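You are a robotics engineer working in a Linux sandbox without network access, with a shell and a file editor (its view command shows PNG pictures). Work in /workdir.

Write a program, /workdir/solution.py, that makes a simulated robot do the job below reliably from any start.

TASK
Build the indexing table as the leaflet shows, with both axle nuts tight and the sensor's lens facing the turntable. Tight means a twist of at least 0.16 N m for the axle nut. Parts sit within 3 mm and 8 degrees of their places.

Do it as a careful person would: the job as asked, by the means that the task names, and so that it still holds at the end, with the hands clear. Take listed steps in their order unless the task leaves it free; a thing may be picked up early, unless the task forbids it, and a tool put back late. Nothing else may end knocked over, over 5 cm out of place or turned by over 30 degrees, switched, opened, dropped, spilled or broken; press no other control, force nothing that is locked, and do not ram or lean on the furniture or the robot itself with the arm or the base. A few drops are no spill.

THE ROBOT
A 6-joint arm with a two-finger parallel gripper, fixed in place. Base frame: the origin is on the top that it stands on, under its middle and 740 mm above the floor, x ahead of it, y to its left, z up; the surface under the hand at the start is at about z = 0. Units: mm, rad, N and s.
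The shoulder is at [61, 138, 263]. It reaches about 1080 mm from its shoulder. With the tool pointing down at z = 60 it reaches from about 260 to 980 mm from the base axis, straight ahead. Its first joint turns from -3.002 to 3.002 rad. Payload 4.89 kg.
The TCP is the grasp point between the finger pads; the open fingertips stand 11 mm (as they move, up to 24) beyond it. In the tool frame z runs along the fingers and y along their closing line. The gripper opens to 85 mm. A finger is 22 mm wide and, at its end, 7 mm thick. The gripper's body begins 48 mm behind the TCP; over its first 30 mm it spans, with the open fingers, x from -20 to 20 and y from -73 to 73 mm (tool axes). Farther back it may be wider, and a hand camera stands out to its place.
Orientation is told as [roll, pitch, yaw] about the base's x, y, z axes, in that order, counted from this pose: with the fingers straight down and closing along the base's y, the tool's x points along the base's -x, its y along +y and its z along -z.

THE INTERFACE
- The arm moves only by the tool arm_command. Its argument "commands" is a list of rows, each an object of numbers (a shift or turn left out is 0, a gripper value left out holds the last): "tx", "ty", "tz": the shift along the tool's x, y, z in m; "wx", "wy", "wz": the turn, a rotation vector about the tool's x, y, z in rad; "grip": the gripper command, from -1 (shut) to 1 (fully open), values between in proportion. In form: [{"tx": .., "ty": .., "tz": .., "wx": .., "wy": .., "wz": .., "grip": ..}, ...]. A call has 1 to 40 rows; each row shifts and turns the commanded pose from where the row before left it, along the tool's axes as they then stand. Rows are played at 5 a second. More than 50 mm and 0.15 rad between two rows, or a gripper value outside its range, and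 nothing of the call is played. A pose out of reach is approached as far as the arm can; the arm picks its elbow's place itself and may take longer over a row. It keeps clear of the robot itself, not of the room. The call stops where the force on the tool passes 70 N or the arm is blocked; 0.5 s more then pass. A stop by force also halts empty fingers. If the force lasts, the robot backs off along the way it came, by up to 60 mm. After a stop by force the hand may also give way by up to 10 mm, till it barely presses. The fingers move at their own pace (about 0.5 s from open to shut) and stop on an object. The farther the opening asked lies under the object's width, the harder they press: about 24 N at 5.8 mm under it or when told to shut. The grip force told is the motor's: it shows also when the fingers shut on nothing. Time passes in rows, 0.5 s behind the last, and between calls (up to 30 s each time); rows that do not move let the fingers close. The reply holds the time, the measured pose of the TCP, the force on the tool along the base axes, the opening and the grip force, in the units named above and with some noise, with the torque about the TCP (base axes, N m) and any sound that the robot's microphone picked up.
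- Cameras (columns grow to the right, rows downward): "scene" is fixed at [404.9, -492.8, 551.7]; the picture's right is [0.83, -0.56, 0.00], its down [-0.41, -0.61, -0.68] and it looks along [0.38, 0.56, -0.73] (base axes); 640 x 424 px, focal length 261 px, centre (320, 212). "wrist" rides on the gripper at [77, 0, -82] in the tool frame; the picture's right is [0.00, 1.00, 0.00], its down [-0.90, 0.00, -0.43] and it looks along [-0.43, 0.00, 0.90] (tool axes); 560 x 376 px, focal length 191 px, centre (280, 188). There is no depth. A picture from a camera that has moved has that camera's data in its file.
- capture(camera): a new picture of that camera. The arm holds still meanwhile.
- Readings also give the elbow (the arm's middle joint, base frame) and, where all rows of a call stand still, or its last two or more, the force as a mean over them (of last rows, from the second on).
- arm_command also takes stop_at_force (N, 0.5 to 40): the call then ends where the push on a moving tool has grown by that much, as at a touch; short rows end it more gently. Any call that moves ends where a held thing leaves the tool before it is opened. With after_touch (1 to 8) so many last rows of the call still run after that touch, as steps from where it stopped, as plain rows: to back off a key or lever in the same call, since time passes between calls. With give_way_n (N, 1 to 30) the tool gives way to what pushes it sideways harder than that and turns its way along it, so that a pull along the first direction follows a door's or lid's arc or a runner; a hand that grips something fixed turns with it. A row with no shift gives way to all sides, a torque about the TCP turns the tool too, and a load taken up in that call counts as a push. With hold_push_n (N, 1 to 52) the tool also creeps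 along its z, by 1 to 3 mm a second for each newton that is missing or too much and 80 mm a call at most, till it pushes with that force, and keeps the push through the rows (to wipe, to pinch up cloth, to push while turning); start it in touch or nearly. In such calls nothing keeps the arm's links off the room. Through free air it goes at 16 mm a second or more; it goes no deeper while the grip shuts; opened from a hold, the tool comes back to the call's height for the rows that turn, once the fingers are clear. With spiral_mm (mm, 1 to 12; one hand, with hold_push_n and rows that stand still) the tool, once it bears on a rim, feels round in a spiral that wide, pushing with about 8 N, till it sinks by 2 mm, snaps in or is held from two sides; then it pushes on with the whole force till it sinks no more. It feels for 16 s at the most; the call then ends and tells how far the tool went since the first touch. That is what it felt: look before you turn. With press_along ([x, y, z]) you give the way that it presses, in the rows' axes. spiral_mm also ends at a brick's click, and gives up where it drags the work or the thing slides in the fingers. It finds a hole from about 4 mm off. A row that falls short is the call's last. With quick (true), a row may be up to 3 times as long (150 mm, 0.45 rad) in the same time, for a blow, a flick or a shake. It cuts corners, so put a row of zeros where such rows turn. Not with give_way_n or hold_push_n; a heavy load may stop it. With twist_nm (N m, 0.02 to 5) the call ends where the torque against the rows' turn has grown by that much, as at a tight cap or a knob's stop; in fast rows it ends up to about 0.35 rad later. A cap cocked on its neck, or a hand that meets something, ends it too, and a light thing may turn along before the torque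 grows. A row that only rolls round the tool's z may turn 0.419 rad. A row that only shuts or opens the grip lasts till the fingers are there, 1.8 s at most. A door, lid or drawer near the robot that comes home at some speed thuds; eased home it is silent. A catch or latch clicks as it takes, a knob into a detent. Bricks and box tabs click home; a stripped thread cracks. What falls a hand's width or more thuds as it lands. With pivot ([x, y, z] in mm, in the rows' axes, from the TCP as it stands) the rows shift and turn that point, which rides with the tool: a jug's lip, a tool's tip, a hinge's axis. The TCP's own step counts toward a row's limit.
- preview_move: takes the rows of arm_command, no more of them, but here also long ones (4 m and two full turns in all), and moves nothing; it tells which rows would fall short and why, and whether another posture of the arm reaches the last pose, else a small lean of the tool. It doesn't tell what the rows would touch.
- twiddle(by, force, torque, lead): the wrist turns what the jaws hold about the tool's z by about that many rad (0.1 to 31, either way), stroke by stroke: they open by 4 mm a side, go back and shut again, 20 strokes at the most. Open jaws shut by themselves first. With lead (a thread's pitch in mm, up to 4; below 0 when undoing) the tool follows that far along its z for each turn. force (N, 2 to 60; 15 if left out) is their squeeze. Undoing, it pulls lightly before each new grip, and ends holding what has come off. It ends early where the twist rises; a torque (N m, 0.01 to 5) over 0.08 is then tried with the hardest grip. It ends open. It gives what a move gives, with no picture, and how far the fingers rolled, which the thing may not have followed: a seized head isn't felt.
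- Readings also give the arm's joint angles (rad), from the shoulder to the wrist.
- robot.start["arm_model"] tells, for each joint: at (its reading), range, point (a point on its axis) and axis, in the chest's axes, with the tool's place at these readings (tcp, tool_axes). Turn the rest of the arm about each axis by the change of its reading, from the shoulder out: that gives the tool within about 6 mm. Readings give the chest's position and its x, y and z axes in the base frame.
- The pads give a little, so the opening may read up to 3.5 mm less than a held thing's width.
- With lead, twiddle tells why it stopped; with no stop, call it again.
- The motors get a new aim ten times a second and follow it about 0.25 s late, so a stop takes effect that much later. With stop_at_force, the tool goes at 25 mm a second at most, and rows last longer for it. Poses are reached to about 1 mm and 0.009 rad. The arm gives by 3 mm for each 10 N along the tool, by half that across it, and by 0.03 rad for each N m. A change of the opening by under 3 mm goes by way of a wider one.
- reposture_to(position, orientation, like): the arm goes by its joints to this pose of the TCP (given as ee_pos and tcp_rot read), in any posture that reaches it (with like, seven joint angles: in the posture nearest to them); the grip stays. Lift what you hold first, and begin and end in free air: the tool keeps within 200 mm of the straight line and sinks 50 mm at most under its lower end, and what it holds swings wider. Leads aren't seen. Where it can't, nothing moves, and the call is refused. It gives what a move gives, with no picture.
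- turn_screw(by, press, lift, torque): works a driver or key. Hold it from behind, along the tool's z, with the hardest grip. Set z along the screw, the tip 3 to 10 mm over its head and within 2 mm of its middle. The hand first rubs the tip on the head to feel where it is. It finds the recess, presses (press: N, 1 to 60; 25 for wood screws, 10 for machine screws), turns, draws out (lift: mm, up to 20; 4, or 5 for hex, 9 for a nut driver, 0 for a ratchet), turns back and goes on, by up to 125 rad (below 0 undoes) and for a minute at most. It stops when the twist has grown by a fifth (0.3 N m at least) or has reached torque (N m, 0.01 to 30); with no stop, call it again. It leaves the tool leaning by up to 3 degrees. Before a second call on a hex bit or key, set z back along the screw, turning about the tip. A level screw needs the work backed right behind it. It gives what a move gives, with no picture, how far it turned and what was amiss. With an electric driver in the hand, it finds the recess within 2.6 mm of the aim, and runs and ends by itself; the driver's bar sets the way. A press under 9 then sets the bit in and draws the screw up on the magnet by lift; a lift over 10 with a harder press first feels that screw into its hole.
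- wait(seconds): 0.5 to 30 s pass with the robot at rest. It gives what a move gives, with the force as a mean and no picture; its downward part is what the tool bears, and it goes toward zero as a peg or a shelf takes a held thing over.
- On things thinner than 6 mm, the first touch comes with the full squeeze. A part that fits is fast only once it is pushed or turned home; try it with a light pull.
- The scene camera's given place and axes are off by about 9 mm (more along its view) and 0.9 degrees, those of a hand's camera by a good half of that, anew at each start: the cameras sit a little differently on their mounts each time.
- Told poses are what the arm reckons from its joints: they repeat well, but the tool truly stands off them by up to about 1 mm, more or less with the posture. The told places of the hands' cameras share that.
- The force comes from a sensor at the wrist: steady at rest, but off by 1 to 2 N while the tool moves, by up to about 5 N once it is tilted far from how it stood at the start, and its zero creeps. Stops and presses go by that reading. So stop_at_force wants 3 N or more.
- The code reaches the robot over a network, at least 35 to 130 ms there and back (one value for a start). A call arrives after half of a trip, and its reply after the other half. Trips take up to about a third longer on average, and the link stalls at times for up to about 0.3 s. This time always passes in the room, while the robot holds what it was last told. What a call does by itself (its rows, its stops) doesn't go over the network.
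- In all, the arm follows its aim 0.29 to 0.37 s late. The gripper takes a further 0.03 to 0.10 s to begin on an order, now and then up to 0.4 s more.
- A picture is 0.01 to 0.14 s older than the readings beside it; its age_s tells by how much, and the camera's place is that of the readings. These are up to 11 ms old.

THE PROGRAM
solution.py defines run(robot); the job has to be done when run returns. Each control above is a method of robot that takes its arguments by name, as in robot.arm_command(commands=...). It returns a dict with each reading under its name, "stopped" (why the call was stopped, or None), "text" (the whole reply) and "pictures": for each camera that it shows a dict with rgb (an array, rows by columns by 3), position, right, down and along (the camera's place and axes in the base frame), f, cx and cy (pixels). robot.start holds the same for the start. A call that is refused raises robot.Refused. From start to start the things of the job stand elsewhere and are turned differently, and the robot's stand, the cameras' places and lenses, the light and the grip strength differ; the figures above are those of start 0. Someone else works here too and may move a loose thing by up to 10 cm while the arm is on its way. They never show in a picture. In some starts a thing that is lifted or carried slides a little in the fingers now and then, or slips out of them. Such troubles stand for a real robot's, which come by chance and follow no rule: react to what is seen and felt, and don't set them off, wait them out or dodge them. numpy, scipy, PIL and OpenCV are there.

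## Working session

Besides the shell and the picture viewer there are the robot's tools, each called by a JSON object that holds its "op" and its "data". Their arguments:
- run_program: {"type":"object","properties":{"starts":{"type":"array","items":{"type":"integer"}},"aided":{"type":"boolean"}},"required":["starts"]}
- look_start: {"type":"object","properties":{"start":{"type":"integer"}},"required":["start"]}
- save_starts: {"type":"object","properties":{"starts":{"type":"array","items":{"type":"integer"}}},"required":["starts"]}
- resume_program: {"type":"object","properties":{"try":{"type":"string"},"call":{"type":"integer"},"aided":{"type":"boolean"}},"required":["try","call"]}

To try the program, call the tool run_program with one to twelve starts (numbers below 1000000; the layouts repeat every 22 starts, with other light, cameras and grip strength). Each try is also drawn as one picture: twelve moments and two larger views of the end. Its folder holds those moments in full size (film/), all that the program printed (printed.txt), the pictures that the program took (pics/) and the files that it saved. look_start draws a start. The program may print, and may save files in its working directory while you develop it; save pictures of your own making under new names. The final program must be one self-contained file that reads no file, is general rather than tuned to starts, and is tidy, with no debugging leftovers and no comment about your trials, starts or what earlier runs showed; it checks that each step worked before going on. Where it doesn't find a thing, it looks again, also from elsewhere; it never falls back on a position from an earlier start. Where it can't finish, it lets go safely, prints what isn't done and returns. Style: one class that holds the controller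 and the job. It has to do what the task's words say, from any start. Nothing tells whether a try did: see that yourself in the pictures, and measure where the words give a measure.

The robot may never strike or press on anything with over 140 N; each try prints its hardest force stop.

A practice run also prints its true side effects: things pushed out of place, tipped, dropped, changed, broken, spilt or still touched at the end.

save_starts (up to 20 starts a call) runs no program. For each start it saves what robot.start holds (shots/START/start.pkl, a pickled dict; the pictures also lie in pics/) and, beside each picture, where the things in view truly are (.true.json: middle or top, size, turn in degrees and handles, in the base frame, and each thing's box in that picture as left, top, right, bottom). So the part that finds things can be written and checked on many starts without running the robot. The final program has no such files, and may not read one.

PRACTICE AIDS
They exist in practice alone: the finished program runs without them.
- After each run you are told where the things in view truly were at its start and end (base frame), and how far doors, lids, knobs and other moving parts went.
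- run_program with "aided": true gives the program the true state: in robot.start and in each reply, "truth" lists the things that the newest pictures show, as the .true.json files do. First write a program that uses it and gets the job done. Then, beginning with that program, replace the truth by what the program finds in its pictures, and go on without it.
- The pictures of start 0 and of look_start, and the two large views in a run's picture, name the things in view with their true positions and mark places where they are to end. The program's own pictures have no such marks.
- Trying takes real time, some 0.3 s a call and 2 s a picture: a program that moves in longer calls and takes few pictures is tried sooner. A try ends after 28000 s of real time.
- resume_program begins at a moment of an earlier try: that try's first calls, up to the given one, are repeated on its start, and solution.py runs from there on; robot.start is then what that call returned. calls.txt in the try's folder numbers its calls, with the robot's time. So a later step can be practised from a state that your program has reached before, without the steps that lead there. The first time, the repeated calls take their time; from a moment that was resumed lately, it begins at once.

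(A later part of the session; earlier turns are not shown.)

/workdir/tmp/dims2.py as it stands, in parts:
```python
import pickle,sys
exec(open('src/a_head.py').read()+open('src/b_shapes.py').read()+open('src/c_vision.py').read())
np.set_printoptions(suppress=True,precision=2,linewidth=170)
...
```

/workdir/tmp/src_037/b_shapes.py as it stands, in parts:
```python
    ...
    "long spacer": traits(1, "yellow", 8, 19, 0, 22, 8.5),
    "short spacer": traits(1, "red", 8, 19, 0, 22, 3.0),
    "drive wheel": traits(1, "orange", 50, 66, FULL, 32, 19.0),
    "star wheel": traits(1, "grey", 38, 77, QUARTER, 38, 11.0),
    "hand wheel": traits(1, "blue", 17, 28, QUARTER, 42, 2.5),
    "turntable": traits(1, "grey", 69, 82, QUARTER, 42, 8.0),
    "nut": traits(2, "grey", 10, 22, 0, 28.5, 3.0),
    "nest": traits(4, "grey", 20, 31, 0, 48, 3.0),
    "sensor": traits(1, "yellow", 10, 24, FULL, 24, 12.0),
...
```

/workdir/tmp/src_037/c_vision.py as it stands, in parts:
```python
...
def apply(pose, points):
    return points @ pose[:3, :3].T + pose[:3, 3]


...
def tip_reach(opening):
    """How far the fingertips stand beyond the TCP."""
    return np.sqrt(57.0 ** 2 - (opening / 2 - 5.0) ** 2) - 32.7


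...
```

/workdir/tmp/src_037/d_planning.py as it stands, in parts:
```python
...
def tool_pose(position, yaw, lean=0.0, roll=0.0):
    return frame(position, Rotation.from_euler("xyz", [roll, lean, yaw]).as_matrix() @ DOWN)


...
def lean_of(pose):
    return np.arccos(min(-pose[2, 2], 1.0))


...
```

{"op": "resume_program", "data": {"try": "027_start201", "call": 126}}

```text
start 201: the program ran to its end; ended at 354 s after 79 calls; force stops 8, the hardest at 70 N; side effects: none; picture: runs/038_start201/film.png
truly, at the start (base frame, mm): indexer base middle [191.0, 489.0, 45.0], turned 91.0 degrees; short spacer middle [300.0, 318.0, 5.0], turned -163.0 degrees; long spacer middle [358.0, 631.0, 9.0], turned 41.0 degrees; drive wheel middle [72.0, 755.0, 24.0], turned 96.0 degrees; star wheel middle [358.0, 189.0, 23.0], turned 108.0 degrees; turntable middle [140.0, 235.0, 10.0], turned 106.0 degrees; hand wheel middle [189.0, 904.0, 7.0], turned -73.0 degrees; workpiece nest middle [366.0, 457.0, 8.0], turned -110.0 degrees; workpiece nest middle [309.0, 719.0, 8.0], turned 12.0 degrees; workpiece nest middle [186.0, 701.0, 8.0], turned 158.0 degrees; workpiece nest middle [375.0, 309.0, 8.0], turned 172.0 degrees; optical sensor middle [59.0, 550.0, 14.0], turned 112.0 degrees; axle nut middle [330.0, 919.0, 7.0], turned -78.0 degrees; axle nut middle [442.0, 786.0, 7.0], turned 99.0 degrees
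truly, at the end (base frame, mm): indexer base middle [191.0, 489.0, 45.0], turned 91.0 degrees; drive wheel middle [189.0, 591.0, 46.0], turned 91.0 degrees; star wheel middle [191.0, 479.0, 52.0], turned -179.0 degrees; turntable middle [140.0, 241.0, 10.0], turned 104.0 degrees; hand wheel middle [189.0, 580.0, 63.0], turned -89.0 degrees; workpiece nest middle [366.0, 457.0, 8.0], turned -110.0 degrees; workpiece nest middle [309.0, 719.0, 8.0], turned 12.0 degrees; workpiece nest middle [186.0, 701.0, 8.0], turned 158.0 degrees; workpiece nest middle [375.0, 309.0, 8.0], turned 172.0 degrees; optical sensor middle [59.0, 550.0, 14.0], turned 112.0 degrees; axle nut middle [330.0, 919.0, 7.0], turned -78.0 degrees; axle nut middle [442.0, 786.0, 7.0], turned 99.0 degrees; leaflet middle [-109.0, 383.0, 133.0], turned 93.0 degrees
start [140.1, 235.9, 29.2] [-0.4, 0.1, 0.4] 58.4 
33.5 34.1 [139.9, 235.7, 34.0] [0.0, 0.3, -0.6] 41.6 
33.5 33.1 [140.2, 236.1, 33.0] [-0.1, -0.1, 0.5] 41.6 
33.5 33.6 [140.0, 236.1, 33.2] [-1.1, -1.0, -0.4] 41.6 
33.5 34.1 [140.0, 235.8, 34.0] [-0.6, -0.9, 0.0] 41.6 
33.5 33.9 [140.3, 235.9, 33.0] [-0.8, -0.7, -0.2] 41.6 
33.5 33.6 [140.5, 236.3, 33.3] [0.4, 0.7, -0.1] 41.6 
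32 32.4 [140.4, 236.2, 32.0] [-1.0, -0.5, 0.2] 41.6 
32 32.1 [140.3, 236.5, 31.7] [-0.5, 0.1, 0.5] 41.6 
32 31.5 [140.2, 236.6, 31.3] [-1.0, -0.3, 0.3] 41.6 
32 31.7 [140.3, 236.2, 31.5] [-0.1, -0.6, -0.1] 41.6 
32 31.6 [140.2, 236.3, 31.5] [0.0, -0.7, 0.0] 41.6 
32 32.8 [140.3, 236.6, 32.2] [-0.2, -1.0, -0.2] 41.6 
31 31.0 [140.3, 236.4, 30.5] [0.6, 1.1, 0.1] 41.6 
31 31.4 [140.5, 235.7, 31.0] [-0.8, -0.3, 0.5] 41.6 
31 30.8 [140.4, 235.9, 30.3] [-0.9, 0.3, 0.4] 41.6 
31 31.3 [140.4, 236.4, 31.0] [-0.4, 0.0, 0.0] 41.6 
31 31.1 [140.0, 236.2, 31.0] [-1.0, -0.8, 0.5] 41.6 
31 31.0 [140.5, 236.6, 30.6] [-3.8, 0.2, 16.9] 41.6 
30 30.1 [140.4, 236.6, 30.3] [0.7, 1.1, 0.1] 41.6 STOP
30 30.3 [140.3, 236.5, 30.2] [-2.4, -1.2, 11.3] 41.6 
30 30.2 [140.2, 236.6, 30.4] [-3.1, 0.1, 12.5] 41.6 
30 30.6 [139.6, 236.2, 30.8] [-1.8, -2.8, -1.0] 41.6 STOP
30 30.3 [140.4, 237.4, 30.2] [1.1, 2.1, -0.5] 41.6 
30 30.1 [139.8, 237.1, 30.3] [0.2, -0.2, -0.3] 41.6 
29 29.3 [140.1, 237.6, 30.5] [1.0, 1.0, -2.2] 41.6 STOP
29 29.3 [140.6, 238.4, 30.4] [-0.3, -0.3, -3.0] 41.6 STOP
29 29.0 [139.8, 238.5, 30.4] [-0.5, -1.1, -4.1] 41.6 STOP
29 29.2 [140.5, 240.1, 30.1] [1.9, 2.0, -3.3] 41.6 STOP
29 29.1 [140.5, 240.8, 30.5] [-0.4, -1.1, -4.2] 41.6 STOP
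29 29.1 [141.2, 241.4, 29.5] [-0.2, -0.3, -0.7] 46.5 STOP
```

```bash
cd /workdir && ls runs/027_start201 && sed -n 120,132p runs/027_start201/calls.txt | cut -c1-400 && cat dev/wrap.py && sed -n 1,60p dev/common.py
```

```text
calls.txt
film
film.png
pics
printed.txt
solution.py
120 228.9 s capture
121 232.7 s arm_command
122 234.0 s arm_command
123 234.0 s capture
124 235.8 s arm_command
125 238.9 s arm_command
126 239.0 s capture
127 240.2 s arm_command
128 240.2 s capture
129 242.0 s arm_command
130 245.3 s arm_command
131 245.4 s capture
132 249.0 s arm_command


# ===== DEV WRAPPER
import pickle, time, traceback, sys
np.set_printoptions(suppress=True, precision=2, linewidth=200)
NAMES={'indexer base':'base','workpiece nest':'nest','axle nut':'nut','optical sensor':'sensor'}
def truths(T):
    T=T['things'] if isinstance(T,dict) else T
    for t in T or []:
        k=NAMES.get(t['name'],t['name'])
        if k not in PARTS: continue
        P=placed(*t['centre'][:2],t['foot_top_z'][0],np.radians(t['yaw']))
        if k=='drive wheel': P=P@placed(-11.4,0,0)
        if k=='sensor': P=P@placed(-2,0,0)
        yield Record(kind=k,pose=P,tilt=t.get('tilt'))
def ps(P): return f"[{P[0,3]:.2f} {P[1,3]:.2f} {P[2,3]:.2f} y{np.degrees(yaw_of(P)):.1f} t{np.degrees(np.arccos(min(abs(P[2,2]),1))):.1f}]"
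class Spy:
    def __init__(s,r):
        s.r=r; s.start=r.start; s.Refused=r.Refused; s.log=[]; s.n=0; s.last=r.start; s.job=None; s.truth=None
    def __getattr__(s,name):
        def call(**kw):
            d=getattr(s.r,name)(**kw); s.n+=1
            f=sys._getframe(1); who=[]
            while f and len(who)<4:
                if f.f_code.co_name not in('play','<listcomp>','w','<genexpr>'): who.append(f.f_code.co_name)
                f=f.f_back
            who='<'.join(who[:3])
            if name=='capture':
                pic=dict(d['pictures'][kw['camera']]); j=s.job; s.truth=d.get('truth')
                pic.update(name=who,p=j.tool[:3,3].copy(),R=j.tool[:3,:3].copy(),w=j.opening,truth=d.get('truth'),q=s.last.get('joint angles'),call=s.n,
                    state=pickle.dumps({k:v for k,v in j.__dict__.items() if k in('mount','loose','built','held','bearing','carried')}))
                print(f"#{s.n} PIC {len(s.log)} {who}"); s.log.append(pic)
            elif name=='preview_move': print(f"#{s.n} preview",d['text'][:200])
            else:
                s.last=d
                o={k:v for k,v in kw.items() if k not in('commands','seconds')}
                print(f"#{s.n} t{d['time_s']:.0f} {who} n{len(kw.get('commands',[]))} {o or ''} p{d['ee_pos']} r{d['tcp_rot']} F{d['contact_force']} M{d['moment'][2]} w{d['grip_width']} g{d['grasp_force']}",(d['stopped'] or '')[:70])
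                if name=='twiddle' or 'hold_push_n' in kw or 'twist_nm' in kw or any(w in d['text'] for w in('sound','thud','click','crack','short')): print('    TEXT',' | '.join(l for l in d['text'].split('\n') if not l.startswith(('time_s','ee_pos','tcp_rot','contact_f','grip_w','joint a','elbow','chest','grasp_f'))))
            return d
        return call
def hook(name,show):
    g=globals(); f=g[name]
    def w(*a,**k):
        r=f(*a,**k); c=sys._getframe(1).f_code.co_name
        if hasattr(TableBuilder,c) or c=='still_there' or sys._getframe(2).f_code.co_name=='look_over' and c=='<genexpr>': show(c,a,r)
        return r
    g[name]=w
def run(robot):
    spy=Spy(robot); job=spy.job=TableBuilder(spy); t0=time.time()
    def showfit(c,a,r):
        t=a[1][0] if isinstance(a[1],list) else a[1]
        T=[x for x in truths(spy.truth) if x.kind==t.kind]; T=T and min(T,key=lambda x:gap(x.pose,r.pose))
        print(f"    FIT {c} {t.kind} q{r.quality:.2f} n{r.seen:.0f} {ps(r.pose)} d{r.pose[:3,3]-t.pose[:3,3]} dy{np.degrees(wrap(yaw_of(r.pose)-yaw_of(t.pose))):.1f}",T and f"TRUE {ps(T.pose)} {T.tilt}" or '')
    hook('locate',showfit); hook('fit',showfit); hook('locate_held',showfit)
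    sop=TableBuilder.see_on_peg
    def see_on_peg(s,*a):
        t,h=sop(s,*a); T=[x for x in truths(spy.truth) if x.kind==t.kind]; T=T and min(T,key=lambda x:gap(x.pose,t.pose))
        print(f"    PEG {t.kind} h{h:.2f} {ps(t.pose)}",T and f"TRUE {ps(T.pose)} {T.tilt}" or ''); return t,h
    TableBuilder.see_on_peg=see_on_peg
    hook('locate_fallen',lambda c,a,r:showfit(c,[0,Record(kind=a[2],pose=placed(*a[3]))],r) or print('      axis',r.pose[:3,2]))
    hook('detect',lambda c,a,r:print('    DETECT',[(t.kind,ps(t.pose)) for t in r]))
    hook('calibrate',lambda c,a,r:print('    MOUNT',r[:3,3],Rotation.from_matrix(r[:3,:3]).as_rotvec()*100,ps(a[1][0].pose)))
    try: DEVMAIN(job) if 'DEVMAIN' in globals() else job.build()
    except Exception: print(traceback.format_exc())
    pickle.dump(spy.log,open('log.pkl','wb'))
    print('REAL',time.time()-t0,'calls',spy.n); print('\n'*3000)
import pickle,sys,json,time,glob,os
exec(''.join(open(f).read() for f in sorted(glob.glob('/workdir/src/*.py'))))
np.set_printoptions(suppress=True,precision=2,linewidth=190)
NAMES={'indexer base':'base','workpiece nest':'nest','axle nut':'nut','optical sensor':'sensor'}
def truths(T):
    T=T['things'] if isinstance(T,dict) else T
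    for t in T:
        if t['name']=='leaflet': continue
        k=NAMES.get(t['name'],t['name']); P=placed(*t['centre'][:2],t['foot_top_z'][0],np.radians(t['yaw']))
        if k=='drive wheel': P=P@placed(-11.4,0,0)
        if k=='sensor': P=P@placed(-2,0,0)
        yield Record(kind=k,pose=P)
def load(run):
    return pickle.load(open(glob.glob(f'/workdir/runs/{run}*/log.pkl')[0],'rb'))
def getview(p,mount=None):
    st=pickle.loads(p['state']); m=st['mount'] if mount is None else mount
    v=mount_view(make_view(p,frame(p['p'],p['R']),p['w']),np.eye(4) if m is None else m); v.rgb=p['rgb']; v.state=Record(**st); return v
def overlay(v,things,centre=None,half=70,k=4,draw=True):
    c=project(v,centre[None])[0] if centre is not None else np.array([280,188])
    x0,y0=int(c[0])-half,int(c[1])-half
    im=cv2.warpAffine(v.rgb,np.array([[k,0,-k*x0],[0,k,-k*y0]],float),(2*half*k,2*half*k),flags=cv2.INTER_CUBIC)
    for t in things if draw else []:
        e=visible_edges(v,t,things)
        for (x,y),w in zip(project(v,e.points),e.weights): cv2.circle(im,(int(round((x-x0)*k)),int(round((y-y0)*k))),1,(255,0,0) if w>.5 else (0,255,255),-1)
    return im
def sheet(ims,cols,name='m'):
    ims=list(ims)
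    while len(ims)%cols: ims.append(ims[0]*0)
    cv2.imwrite(f'/workdir/tmp/{name}.png',np.vstack([np.hstack(ims[i:i+cols]) for i in range(0,len(ims),cols)])[:,:,::-1])
def ps(P): return f"[{P[0,3]:.2f} {P[1,3]:.2f} {P[2,3]:.2f} y{np.degrees(yaw_of(P)):.1f} t{np.degrees(np.arccos(min(abs(P[2,2]),1))):.1f}]"
```

```bash
cd /workdir && cat src/c_vision.py
```

```text
# ------------------------------------------------------------------- geometry

def wrap(angle, period=2 * np.pi):
    return (angle + period / 2) % period - period / 2


def unit(vectors):
    return vectors / (np.linalg.norm(vectors, axis=-1, keepdims=True) + 1e-12)


def turn_z(angle):
    c, s = np.cos(angle), np.sin(angle)
    return np.array([[c, -s, 0.0], [s, c, 0.0], [0.0, 0.0, 1.0]])


def frame(position, axes):
    pose = np.eye(4)
    pose[:3, :3], pose[:3, 3] = axes, position
    return pose


def placed(x, y, z, yaw=0.0):
    return frame([x, y, z], turn_z(yaw))


def yaw_of(pose):
    return np.arctan2(pose[1, 0], pose[0, 0])


def motion_about(pivot, step):
    """The rigid motion that turns by step[3:] about the pivot and shifts by step[:3]."""
    axes = Rotation.from_rotvec(step[3:]).as_matrix()
    return frame(pivot + step[:3] - axes @ pivot, axes)


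def spin(pose, angle):
    """The motion that turns a pose about the upright line through it."""
    return motion_about(pose[:3, 3], np.r_[np.zeros(5), angle])


def upright(pose):
    return pose[2, 2] > np.cos(0.04)


def moved(thing, motion):
    return Record(kind=thing.kind, pose=motion @ thing.pose)


def gap(pose, other):
    return np.hypot(*(pose[:2, 3] - other[:2, 3]))


def apply(pose, points):
    return points @ pose[:3, :3].T + pose[:3, 3]


def unapply(pose, points):
    return (points - pose[:3, 3]) @ pose[:3, :3]


# --------------------------------------------------------------------- vision

FAINT = 2.5  # the gradient below which an edge is lost in the grain


def tip_reach(opening):
    """How far the fingertips stand beyond the TCP."""
    return np.sqrt(57.0 ** 2 - (opening / 2 - 5.0) ** 2) - 32.7


def make_view(picture, tool, opening):
    """Prepares a picture: its colour gradient, its tint and the told camera pose."""
    rgb = picture["rgb"].astype(np.float32)
    lifted = 80 * (rgb / 110) ** 1.4
    grey = lifted.mean(axis=2, keepdims=True)
    vivid = cv2.GaussianBlur(grey + 2.5 * (lifted - grey), (0, 0), 0.65)
    logs = np.log(cv2.GaussianBlur(rgb, (0, 0), 0.9) + 6)
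    axes = Rotation.from_matrix(np.c_[picture["right"], picture["down"], picture["along"]])
    told = frame(picture["position"], axes.as_matrix())
    return Record(told=told, camera=told, tool=tool, opening=opening, f=picture["f"],
                  centre=np.array([picture["cx"], picture["cy"]]) - 0.5,
                  gradient=[cv2.Scharr(vivid, -1, *order) / 32 for order in ((1, 0), (0, 1))],
                  tint=logs[..., [1, 1]] - logs[..., [0, 2]], brightness=rgb[..., 1],
                  glare=rgb.min(axis=2) > 220, clear=np.ones(rgb.shape[:2], np.uint8))


def mount_view(view, mount, margin=2):
    """Corrects a wrist view for the camera's mount and masks the gripper out of it."""
    view.camera = view.told @ mount
    half, tip = view.opening / 2, tip_reach(view.opening)
    finger = [(half, tip), (half + 7, tip), (half + 15, tip - 20), (half + 17, tip - 38), (half, tip - 38)]
    knuckle = [(half + 3, tip - 37), (half + 31, tip - 44), (half + 31, -75), (7, -75)]
    palm = [(0, -48), (30, -48), (30, -75), (0, -75)]
    view.clear[:] = 1
    for profile, depth in ((finger, 11), (knuckle, 19), (palm, 20)):
        for side in (1, -1):
            corners = np.array([(x, side * y, z) for y, z in profile for x in (-depth, depth)])
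            pixels = project(view, apply(view.tool, corners)).round().astype(np.int32)
            cv2.fillConvexPoly(view.clear, cv2.convexHull(pixels), 0)
    view.clear = cv2.erode(view.clear, np.ones((2 * margin + 1,) * 2), borderValue=0)
    return view


def project(view, points):
    q = unapply(view.camera, points)
    return q[..., :2] / np.maximum(q[..., 2:], 1.0) * view.f + view.centre


def sample(image, pixels, order=cv2.INTER_LINEAR):
    """The image's values at a two-dimensional array of pixel places; 0 outside."""
    pixels = np.clip(pixels, -9, 9999).astype(np.float32)
    return cv2.remap(image, pixels[..., 0], pixels[..., 1], order)


def height_of(kind):
    return max(solid.high for solid in MODELS[kind])


def rims_of(kind):
    return np.vstack([solid.rims for solid in MODELS[kind] if solid.high > solid.low])


def hidden(points, eye, thing):
    """Which of the points the thing hides from the eye."""
    points = unapply(thing.pose, points)
    rays = unit(unapply(thing.pose, eye) - points)
    nearest = -(points * rays).sum(axis=1)
    chord = np.sqrt(np.maximum((PARTS[thing.kind].outer + 14) ** 2 + nearest ** 2 - (points ** 2).sum(axis=1), 0))
    covered = np.zeros(len(points), bool)
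    for solid in MODELS[thing.kind] if chord.any() else []:
        ends = ([[solid.low], [solid.high - solid.bevel]] - points[:, 2]) / (rays[:, 2] + 1e-12)
        enter = np.maximum(ends.min(axis=0), np.maximum(nearest - chord, 0.1))
        leave = np.minimum(ends.max(axis=0), nearest + chord)
        through = np.flatnonzero((leave > enter) & ~covered)
        if len(through):
            run = np.linspace(enter[through], leave[through], 4 + int(np.median((leave - enter)[through]) / 3))
            x, y, _ = np.moveaxis(points[through] + run[..., None] * rays[through], 2, 0)
            covered[through] = (solid.shape(x, y) < np.minimum(0.08 * run - 0.05, 1.0)).any(axis=0)
    return covered


def solid_edges(solid, eye, standing):
    """Rows of point, tangent and weight for the edges that a solid turns to the eye.

    Rounded edges count little from the near side; so do the foot and the flanks of what is standing.
    """
    facing = ((eye[:2] - solid.xy) * solid.normal).sum(axis=1) / np.linalg.norm(eye - [0, 0, solid.high])
    near_trust = 0.1 if solid.bevel else 0.6 if solid.high > solid.low else 1.0
    for z, face_seen in ((solid.high, eye[2] > solid.high), (solid.low, eye[2] < solid.low)):
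        if face_seen:
            rim, trust = solid.xy - solid.bevel * solid.normal, np.where(facing > -0.1, near_trust, 1.0)
        else:
            rim, trust = solid.xy, (facing * (solid.high - solid.low) > 1.5) * (0.1 if standing else 1.0)
        yield np.c_[at_height(rim, z), solid.tangent, solid.weight * trust][trust > 0]
    if solid.high > solid.low and not standing:
        sight = (solid.rims[:, :2] - eye[:2]) @ [1, 1j]
        bearings = np.angle(sight / sight.mean())
        for x, y, _ in solid.rims[[bearings.argmin(), bearings.argmax()]]:
            yield [(x, y, z, 0, 0, 1, solid.weight) for z in np.arange(solid.low + 1.5, solid.high - 1, 1.5)]


def visible_edges(view, thing, others=()):
    """Points, tangents and weights of the edges of a thing that the view can see."""
    eye, standing = unapply(thing.pose, view.camera[:3, 3]), abs(thing.pose[2, 2]) > 0.8
    solids = [solid for solid in MODELS[thing.kind] if solid.weight and (solid.from_above or thing.pose[2, 2] < 0.8)]
    rows = np.vstack([edge for solid in solids for edge in solid_edges(solid, eye, standing)])
    points = apply(thing.pose, rows[:, :3])
    shadowed = points[:, 2] < points[:, 2].min() + (0 if standing else 7)
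    keep = (sample(view.clear, project(view, points)[None], cv2.INTER_NEAREST)[0] > 0) & ~shadowed
    for blocker in [thing] + [other for other in others if other is not thing]:
        if keep.any():
            keep[keep] = ~hidden(points[keep], view.camera[:3, 3], blocker)
    return Record(points=points[keep], tangents=rows[keep, 3:6] @ thing.pose[:3, :3].T,
                  weights=rows[keep, 6])


def image_normals(view, points, tangents):
    pixels = project(view, points)
    along = unit(project(view, points + 0.1 * tangents) - pixels)
    return pixels, along[..., ::-1] * [1, -1]


def match_edges(view, edges, spread):
    """For each edge point: its normal, the distance to the picture's edge and that edge's strength."""
    pixels, normals = image_normals(view, edges.points, edges.tangents)
    steps = np.arange(-2.5 * spread - 0.5, 2.5 * spread + 0.6, 0.25)
    line = pixels[:, None] + steps[:, None] * normals[:, None]
    gx, gy = (sample(g, line, cv2.INTER_CUBIC) for g in view.gradient)
    nx, ny = normals[:, :1, None], normals[:, 1:, None]
    strength = np.linalg.norm(gx * nx + gy * ny, axis=2)
    askew = np.linalg.norm(gx * ny - gy * nx, axis=2)[:, 1:-1]
    left, mid, right = strength[:, :-2], strength[:, 1:-1], strength[:, 2:]
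    crests = (mid >= left) & (mid > right) & (askew < 0.6 * mid)
    merit = crests * np.sqrt(mid) * np.exp(-0.5 * (steps[1:-1] / spread) ** 2)
    best = np.arange(len(pixels)), merit.argmax(axis=1)
    bend = np.minimum(left[best] - 2 * mid[best] + right[best], -1e-6)
    shift = np.clip(0.5 * (left[best] - right[best]) / bend, -0.5, 0.5)
    return normals, steps[1:-1][best[1]] + 0.25 * shift, mid[best] * crests[best]


def edge_equations(view, thing, others, pivot, spread):
    """Linear equations that pull a thing's edges onto the picture's.

    Their unknowns are the thing's shift and turn (base axes, about the
    pivot), then the camera's shift and turn (its own axes).
    """
    edges = visible_edges(view, thing, others)
    if len(edges.points) < 5:
        return None
    normals, miss, strength = match_edges(view, edges, spread)
    q = unapply(view.camera, edges.points)
    pull = np.c_[normals, -(normals * q[:, :2]).sum(axis=1) / q[:, 2]] * view.f / q[:, 2:]
    pull_base = pull @ view.camera[:3, :3].T
    slopes = np.c_[pull_base, np.cross(edges.points - pivot, pull_base),
                   -pull, np.cross(pull, q)]
    clarity = strength ** 2 / (strength ** 2 + FAINT ** 2)
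    weights = edges.weights * clarity / (1 + (miss / (0.4 * spread)) ** 2)
    agreement = edges.weights * (strength > FAINT) * (abs(miss) < 0.7)
    return Record(slopes=slopes, miss=miss, weights=weights, seen=edges.weights.sum(), agreed=agreement.sum())


def fit(views, group, others, slack, start=None, about=None, spreads=(2.0, 1.3, 0.9, 0.8, 0.8)):
    """The rigid motion that lays a group of things onto the pictures, and how well it does.

    slack tells how far each of the six coordinates may well be off, in the frame `about`.
    """
    result = Record(motion=np.eye(4) if start is None else start, quality=0.0, seen=0.0)
    about = result.motion @ (group[0].pose if about is None else about)
    to_base = np.kron(np.eye(2), about[:3, :3])
    stiffness = 1 / np.maximum(slack, 1e-6) ** 2
    total = np.zeros(6)
    for spread in spreads:
        things = [moved(thing, result.motion) for thing in group]
        found = [edge_equations(view, thing, things + list(others), about[:3, 3], spread)
                 for view in views for thing in things]
        found = [each for each in found if each]
        if not found:
            break
        slopes = np.vstack([each.slopes[:, :6] for each in found]) @ to_base
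        weighted = slopes.T * np.concatenate([each.weights for each in found])
        miss = np.concatenate([each.miss for each in found])
        step = np.linalg.solve(weighted @ slopes + np.diag(stiffness), weighted @ miss - stiffness * total)
        total += step
        result.motion = motion_about(about[:3, 3], to_base @ step) @ result.motion
        result.seen = sum(each.seen for each in found)
        result.quality = sum(each.agreed for each in found) / (result.seen + 3)
    result.pose = result.motion @ group[0].pose
    return result


def search(views, group, others, reach, step, turns=(0.0,)):
    """The level motions, out of a grid, that lay the group on the strongest edges; best first."""
    line = np.arange(-reach, reach + step / 2, step)
    shifts = np.array([(x, y, 0.0) for x in line for y in line])
    ranking = []
    for turn in turns:
        things = [moved(thing, spin(group[0].pose, turn)) for thing in group]
        score, seen = np.zeros(len(shifts)), 3.0
        for view in views:
            for thing in things:
                edges = visible_edges(view, thing, things + list(others))
                if len(edges.points) < 5:
                    continue
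                normals = image_normals(view, edges.points, edges.tangents)[1].astype(np.float32)
                pixels = project(view, edges.points + shifts[:, None])
                gx, gy = (sample(g, pixels) for g in view.gradient)
                across = np.linalg.norm(gx * normals[:, :1] + gy * normals[:, 1:], axis=2)
                askew = np.linalg.norm(gx * normals[:, 1:] - gy * normals[:, :1], axis=2)
                merit = np.sqrt(np.clip(across - askew, 0, 40)) * sample(view.clear, pixels, cv2.INTER_NEAREST)
                score += merit @ edges.weights
                seen += edges.weights.sum()
        ranking.append((score.max() / seen, placed(*shifts[score.argmax()]) @ spin(group[0].pose, turn)))
    return [motion for _, motion in sorted(ranking, key=lambda entry: -entry[0])]


def locate(views, thing, others, reach=6.0, step=1.2, swing=0.15, z_slack=0.0):
    """Finds a thing within a reach and a swing of where it is thought to be."""
    part = PARTS[thing.kind]
    turn_step = min(3 * step / part.outer, 0.15)
    count = round(min(swing, part.period / 2) / turn_step)
    starts = search(views, [thing], others, reach, step, turn_step * np.arange(-count, count + 1))
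    slack = (9, 9, z_slack, 0, 0, 1 if part.period else 0)
    level = placed(*thing.pose[:3, 3])
    return max((fit(views, [thing], others, slack, start, level) for start in starts[:3]), key=lambda f: f.quality)


def locate_held(view, thing):
    """Finds a part in the fingers: it may have slid down, and a wheel may have swung about their closing line."""
    part = PARTS[thing.kind]
    pads = placed(*apply(thing.pose, np.array([0, 0, part.grip_low + 5])), yaw_of(view.tool))
    wheel = part.outer > 50
    slack = ((1, 1, 3, 0.005, 0.1) if wheel else (0.2, 1, 3, 0, 0.002)) + (0.1 if part.period else 0,)
    starts = [motion_about(pads[:3, 3], np.r_[0, 0, -slide, swing * pads[:3, 1]])
              for slide in np.arange(0, 14, 1.5) for swing in (np.arange(-5, 6) * 0.08 if wheel else [0])]
    return max((fit([view], [thing], [], slack, start, pads) for start in starts),
               key=lambda f: f.quality - 0.01 * np.linalg.norm(f.pose[:3, 3] - thing.pose[:3, 3]))


def calibrate(views, things, mount, spreads):
    """Fits the camera's mount together with the poses of things that stand on one level, which it updates."""
    for spread in spreads:
        normal = np.diag(np.r_[[0.01] * 3, [3000.0] * 3, 0.1, [0.01, 0.01, 10.0] * len(things)])
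        pull = np.zeros(len(normal))
        for view in views:
            mount_view(view, mount)
            for index, thing in enumerate(things):
                found = gap(thing.pose, view.camera) < 260 and edge_equations(
                    view, thing, things, thing.pose[:3, 3], spread)
                if found:
                    slots = np.r_[0:7, 7 + 3 * index:10 + 3 * index]
                    slopes = found.slopes[:, np.r_[6:12, 2, 0, 1, 5]]
                    normal[np.ix_(slots, slots)] += slopes.T * found.weights @ slopes
                    pull[slots] += slopes.T * found.weights @ found.miss
        step = np.linalg.solve(normal, pull)
        mount = mount @ motion_about(np.zeros(3), step[:6])
        for thing, (x, y, yaw) in zip(things, step[7:].reshape(-1, 3)):
            thing.pose = motion_about(thing.pose[:3, 3], np.r_[x, y, step[6], 0, 0, yaw]) @ thing.pose
    for view in views:
        mount_view(view, mount)
    return mount


def mat_tint(view):
    """The mat's tint under the camera's colour cast: it is the greenest of a picture's main tints."""
    tints, bins = view.tint[(view.brightness > 50) & (view.clear > 0)], np.arange(-0.2, 0.6, 0.01)
    counts = cv2.GaussianBlur(np.histogram2d(*tints.T, (bins, bins))[0], (0, 0), 1.5)
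    main = bins[np.argwhere((counts == cv2.dilate(counts, np.ones((7, 7)))) & (counts > 60))] + 0.005
    green = main[(main @ [1, 0.6] > 0.13) & (main.min(axis=1) > -0.04)]
    if not len(green):
        return np.array([0.17, 0.12])
    greenest = green[(green @ [1, 1.2]).argmax()]
    return np.median(tints[np.linalg.norm(tints - greenest, axis=1) < 0.04], axis=0)


def colour_masks(view):
    """Sorts the pixels by colour, taking the green mat as the measure of the colour cast."""
    red, blue, mat = view.tint[..., 0], view.tint[..., 1], mat_tint(view)
    is_mat = (np.hypot(red - mat[0], blue - mat[1]) < 0.085) & ~view.glare
    red, blue = np.where(view.glare, 0, [mat[0] - 0.17 - red, mat[1] - 0.08 - blue])
    return {"mat": is_mat,
            "slate": np.hypot(red + 0.04, blue - 0.085) < 0.065,
            "grey": (np.hypot(red, blue) < 0.13) & (blue - red < 0.09) & ~is_mat,
            "red": (red > 0.22) & (blue > -0.4 * red),
            "orange": (red > 0.3) & (blue < -0.4 * red) & (blue > -2.8 * red),
            "yellow": (red > -0.05) & (blue < -0.22) & (blue < -1.8 * red),
            "blue": (blue > 0.18) & (red < -0.1)}


def bench_map(views, middle, half, cell=2.0, masks=colour_masks):
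    """A plan of the bench: for each colour, its share in each cell, by the steepest views."""
    line = np.arange(-half, half, cell)
    points = np.dstack([*np.meshgrid(middle[0] + line, middle[1] + line), np.full((len(line),) * 2, 10.0)])
    shares, total = {}, 1e-9
    for view in views:
        ray = points - view.camera[:3, 3]
        length = np.linalg.norm(ray, axis=2)
        pixels = project(view, points)
        weight = (ray[..., 2] / length) ** 6 * (300 / length) ** 2 * sample(view.clear, pixels, cv2.INTER_NEAREST)
        total = total + weight
        for colour, mask in masks(view).items():
            shares[colour] = shares.get(colour, 0) + weight * sample(mask.astype(np.float32), pixels)
    return Record(corner=points[0, 0, :2], cell=cell, seen=total > 1e-4,
                  shares={colour: (share / total).astype(np.float32) for colour, share in shares.items()})


def ring_mean(plan, colour, radius):
    line = np.arange(-int(radius / plan.cell) - 2, int(radius / plan.cell) + 3) * plan.cell
    ring = (abs(np.hypot(line, line[:, None]) - radius) <= plan.cell).astype(np.float32)
    return cv2.filter2D(plan.shares[colour], -1, ring / ring.sum(), borderType=cv2.BORDER_CONSTANT)


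def peaks(plan, score, count, apart, least):
    """The places and heights of a score's highest peaks over the plan."""
    for _ in range(count):
        _, best, _, where = cv2.minMaxLoc(score)
        if best < least:
            return
        yield plan.corner + plan.cell * np.array(where), best
        cv2.circle(score, where, int(apart / plan.cell), 0, -1)


def likely_spots(plan, kind, known=()):
    """Places where an unknown patch of the part's size lies on the mat; those of its colour first."""
    part = PARTS[kind]
    score = 0.3 + 0.7 * ring_mean(plan, part.colour, part.inner)
    score *= ring_mean(plan, "mat", part.outer) - ring_mean(plan, "mat", part.inner)
    for thing in known:
        where = (thing.pose[:2, 3] - plan.corner) / plan.cell
        cv2.circle(score, where.astype(int).tolist(), int((PARTS[thing.kind].inner + 8) / plan.cell), 0, -1)
    return peaks(plan, score, part.count + 3, part.outer, 0.15)


def best_views(views, pose, count=2):
    """The views that show a place best: unhidden, near and from above."""
    def merit(view):
        around = pose[:3, 3] + [[0, 0, 10], [20, 0, 10], [-20, 0, 10], [0, 20, 10], [0, -20, 10]]
        ray = view.camera[:3, 3] - pose[:3, 3]
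        clear = sample(view.clear, project(view, around)[None], cv2.INTER_NEAREST).mean()
        return clear ** 4 * ray[2] / (ray @ ray)
    return sorted(views, key=merit, reverse=True)[:count]


def detect(views, plan, kinds, known, table_z):
    """The upright parts of these kinds that lie free on the mat, apart from the known things."""
    finds = []
    for kind in kinds:
        for spot, score in likely_spots(plan, kind, known):
            thing = Record(kind=kind, pose=placed(*spot, table_z))
            reach = 4 + PARTS[kind].outer / 9
            result = locate(best_views(views, thing.pose), thing, known, reach, reach / 5, FULL)
            if result.quality > max(0.4, 0.95 - score):
                finds.append((result.quality + score, Record(kind=kind, pose=result.pose)))
    taken = []
    for _, thing in sorted(finds, key=lambda find: -find[0]):
        room = sum(other.kind == thing.kind for other in known + taken) < PARTS[thing.kind].count
        if room and all(gap(thing.pose, other.pose) > PARTS[thing.kind].inner + PARTS[other.kind].inner
                        for other in taken):
            taken.append(thing)
    return taken


def read_plan(plan, layer, points):
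    return sample(layer, (points[..., :2] - plan.corner) / plan.cell)


def rough_base(plan):
    """The base as the slate patch shows it; it may still be the wrong way round."""
    for spot, _ in likely_spots(plan, "base"):
        cells = plan.corner + plan.cell * np.argwhere(plan.shares["slate"] > 0.5)[:, ::-1]
        for _ in range(3):
            patch = cells[np.linalg.norm(cells - spot, axis=1) < 150]
            spot = patch.mean(axis=0)
        length = np.linalg.eigh(np.cov(patch.T))[1][:, 1]
        return Record(kind="base", pose=placed(*spot, 0, np.arctan2(length[1], length[0])))
    return None


def rough_mount(views, base):
    """A first guess of the camera's shift on its mount, from where the base seems to be in each view."""
    def sighting(view, turn):
        guesses = (Record(kind="base", pose=base.pose @ placed(0, 0, z, turn)) for z in (-9, 0, 9))
        return max((locate([view], guess, [], 27, 2.25, z_slack=20) for guess in guesses), key=lambda f: f.quality)

    sightings = max(([sighting(view, turn) for view in views] for turn in (0, np.pi)),
                    key=lambda results: sum(result.quality for result in results))
    good = [(view, result.pose) for view, result in zip(views, sightings) if result.quality > 0.5]
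    if len(good) < 4:
        return None
    rows = np.vstack([np.c_[np.eye(3)[:, :2], -view.told[:3, :3]] for view, _ in good])
    seems = np.concatenate([pose[:3, 3] for _, pose in good])
    trust = np.ones(len(seems))
    for _ in range(8):
        solution = np.linalg.lstsq(rows * trust[:, None], seems * trust, rcond=None)[0]
        trust = 1 / np.hypot(1, (rows @ solution - seems) / 2)
    base.pose = placed(*solution[:2], 0, yaw_of(sum(pose for _, pose in good)))
    return placed(*solution[2:])


def mat_of(plan):
    """The mat's border, and for each cell of the plan how far inside that it lies."""
    green = cv2.morphologyEx((plan.shares["mat"] > 0.5).astype(np.uint8), cv2.MORPH_OPEN, np.ones((7, 7)))
    green = cv2.morphologyEx(green, cv2.MORPH_CLOSE, np.ones((27, 27)))  # bridges the parts that lie at its edge
    outline = max(cv2.findContours(green, cv2.RETR_EXTERNAL, cv2.CHAIN_APPROX_SIMPLE)[0], key=cv2.contourArea)
    inside = cv2.drawContours(np.zeros_like(green), [outline], -1, 1, -1)
    cells = cv2.distanceTransform(inside, cv2.DIST_L2, 5) - cv2.distanceTransform(1 - inside, cv2.DIST_L2, 5)
    return Record(plan=plan, border=at_height(plan.corner + plan.cell * outline[:, 0], 10), room=plan.cell * cells)
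```

```bash
cd /workdir && cat > dev/gripz.py <<'EOF'
import re,glob,sys,numpy as np
from collections import defaultdict
exec(''.join(open(f).read() for f in sorted(glob.glob('/workdir/src/*.py'))))
S=defaultdict(list)
for f in sorted(sum((glob.glob(f'/workdir/runs/{p}*/printed.txt') for p in sys.argv[1:]),[])):
    L=open(f).read().split('\n'); kind=None; prev=None; z=None
    for l in L:
        m=re.match(r'\s+FIT pick (.*?) q\S+ n\S+ \[(\S+) (\S+) (\S+) y\S+ t(\S+)\]',l)
        if m: kind=m[1]; z=float(m[4]); tilt=float(m[5])
        m=re.match(r'#\d+ t\d+ (\S+) n\d+ .*p(\[.*?\]) r(\[.*?\]) F(\[.*?\]) M\S+ w(\S+) g(\S+)(.*)',l)
        if m:
            p,r,F=map(eval,m.group(2,3,4))
            if m[1].startswith('grip<pick') and float(m[6])>5 and prev and tilt<1 and abs(z)<4:
                T=tool_pose(prev[0],*prev[1][::-1]); w=float(m[5])
                c=apply(T,np.array([(x,s*w/2,tip_reach(w)) for x in(-11,11) for s in(-1,1)]))[:,2].min()
                S[kind].append((c,z,p[2]-prev[0][2],F[2],bool(m[7].strip()),lean_of(T)))
            prev=p,r
for k,v in S.items():
    v=np.array(v); print(f"{k:13s} n{len(v):3d} low{PARTS[k].grip_low:5.1f} corner min {v[:,0].min():.1f} p10 {np.percentile(v[:,0],10):.1f} mean {v[:,0].mean():.1f} max {v[:,0].max():.1f} | est z {v[:,1].min():.1f} {v[:,1].mean():.1f} {v[:,1].max():.1f} | dz max {v[:,2].max():.1f} Fz>8 {(v[:,3]>8).sum()} max {v[:,3].max():.0f} stops {v[:,4].sum():.0f}")
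    for r in v[(v[:,3]>8)|(v[:,4]>0)]: print('      ',np.round(r,1))
EOF
python dev/gripz.py 018 019 02 03
```

```text
long spacer   n 26 low  8.5 corner min 6.0 p10 6.8 mean 7.3 max 8.2 | est z -1.9 -1.2 -0.4 | dz max 0.2 Fz>8 0 max 1 stops 0
short spacer  n 25 low  3.0 corner min 0.7 p10 1.1 mean 1.8 max 3.3 | est z -1.9 -1.2 -0.3 | dz max 0.3 Fz>8 0 max 1 stops 0
drive wheel   n 25 low 19.0 corner min 16.7 p10 17.1 mean 17.8 max 18.8 | est z -1.9 -1.0 -0.2 | dz max 0.3 Fz>8 0 max 2 stops 0
star wheel    n 27 low 11.0 corner min 8.2 p10 9.0 mean 9.8 max 11.1 | est z -1.4 -0.8 -0.0 | dz max 0.5 Fz>8 1 max 11 stops 0
       [ 9.8 -0.6 -0.1 10.9  0.   0.1]
hand wheel    n 25 low  2.5 corner min 0.1 p10 0.4 mean 1.2 max 2.2 | est z -1.8 -1.1 -0.4 | dz max 0.5 Fz>8 0 max 2 stops 0
turntable     n 25 low  8.0 corner min 6.0 p10 6.1 mean 6.7 max 8.3 | est z -1.8 -1.0 -0.3 | dz max 0.3 Fz>8 1 max 13 stops 1
       [ 6.  -1.7  0.1  0.4  1.   0.4]
       [ 6.  -0.9  0.2 13.3  0.   0.3]
nut           n 51 low  3.0 corner min 0.7 p10 1.1 mean 1.9 max 3.1 | est z -1.9 -1.2 -0.3 | dz max 0.3 Fz>8 0 max 3 stops 0
nest          n 96 low  3.0 corner min 0.5 p10 0.9 mean 1.8 max 3.3 | est z -1.9 -1.2 0.1 | dz max 0.6 Fz>8 0 max 4 stops 0
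sensor        n 27 low 12.0 corner min 9.2 p10 10.1 mean 10.7 max 12.0 | est z -1.9 -1.2 -0.3 | dz max 0.2 Fz>8 0 max 2 stops 0
```

```bash
cd /workdir && python - <<'EOF'
p='src/b_shapes.py'; s=open(p).read()
for a,b in (('19, 0, 22, 3.0)','19, 0, 22, 3.5)'),('FULL, 32, 19.0)','FULL, 32, 20.0)'),('QUARTER, 38, 11.0)','QUARTER, 38, 12.5)'),
            ('QUARTER, 42, 2.5)','QUARTER, 42, 3.5)'),('QUARTER, 42, 8.0)','QUARTER, 42, 10.0)'),('31, 0, 48, 3.0)','31, 0, 48, 3.5)')):
    assert s.count(a)==1,a; s=s.replace(a,b)
open(p,'w').write(s)
EOF
dev/mk.sh && time dev/mocks.sh 3 "{}" 8 "{}"; cat src/*.py > solution.py; python -c "import ast;ast.parse(open('solution.py').read())"; wc -l solution.py
```

```text
Done: the indexing table is built.
REAL 43.78655171394348 calls 296
base [-0 0 0 y-0 t0] short spacer [90 0 12 y137 t0] long spacer [-9 0 12 y-33 t0] drive wheel [90 -0 22 y-0 t0] star wheel [-10 0 29 y90 t0] turntable [-10 0 56 y0 t0] hand wheel [90 -0 56 y179 t0] nest [-9 -50 62 y160 t0] nest [-10 50 62 y-107 t0] nest [40 -0 62 y83 t0] nest [-60 -0 62 y112 t0] sensor [-112 0 62 y0 t0] nut [90 -0 71 y-176 t0] nut [-10 -0 77 y0 t0] 
Done: the indexing table is built.
REAL 45.64420032501221 calls 279
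base [0 0 0 y0 t0] short spacer [91 0 12 y12 t0] long spacer [-9 0 12 y158 t0] drive wheel [90 -0 22 y-0 t0] star wheel [-10 0 29 y90 t0] turntable [-10 0 56 y0 t0] hand wheel [90 0 56 y179 t0] nest [-60 -0 62 y18 t0] nest [-9 -50 62 y26 t0] nest [40 -0 62 y68 t0] nest [-10 50 62 y9 t0] sensor [-112 0 62 y0 t0] nut [-9 -0 77 y125 t0] nut [90 -0 71 y81 t0] 
1502 solution.py
real	0m46.609s
user	1m27.486s
sys	0m1.492s
```

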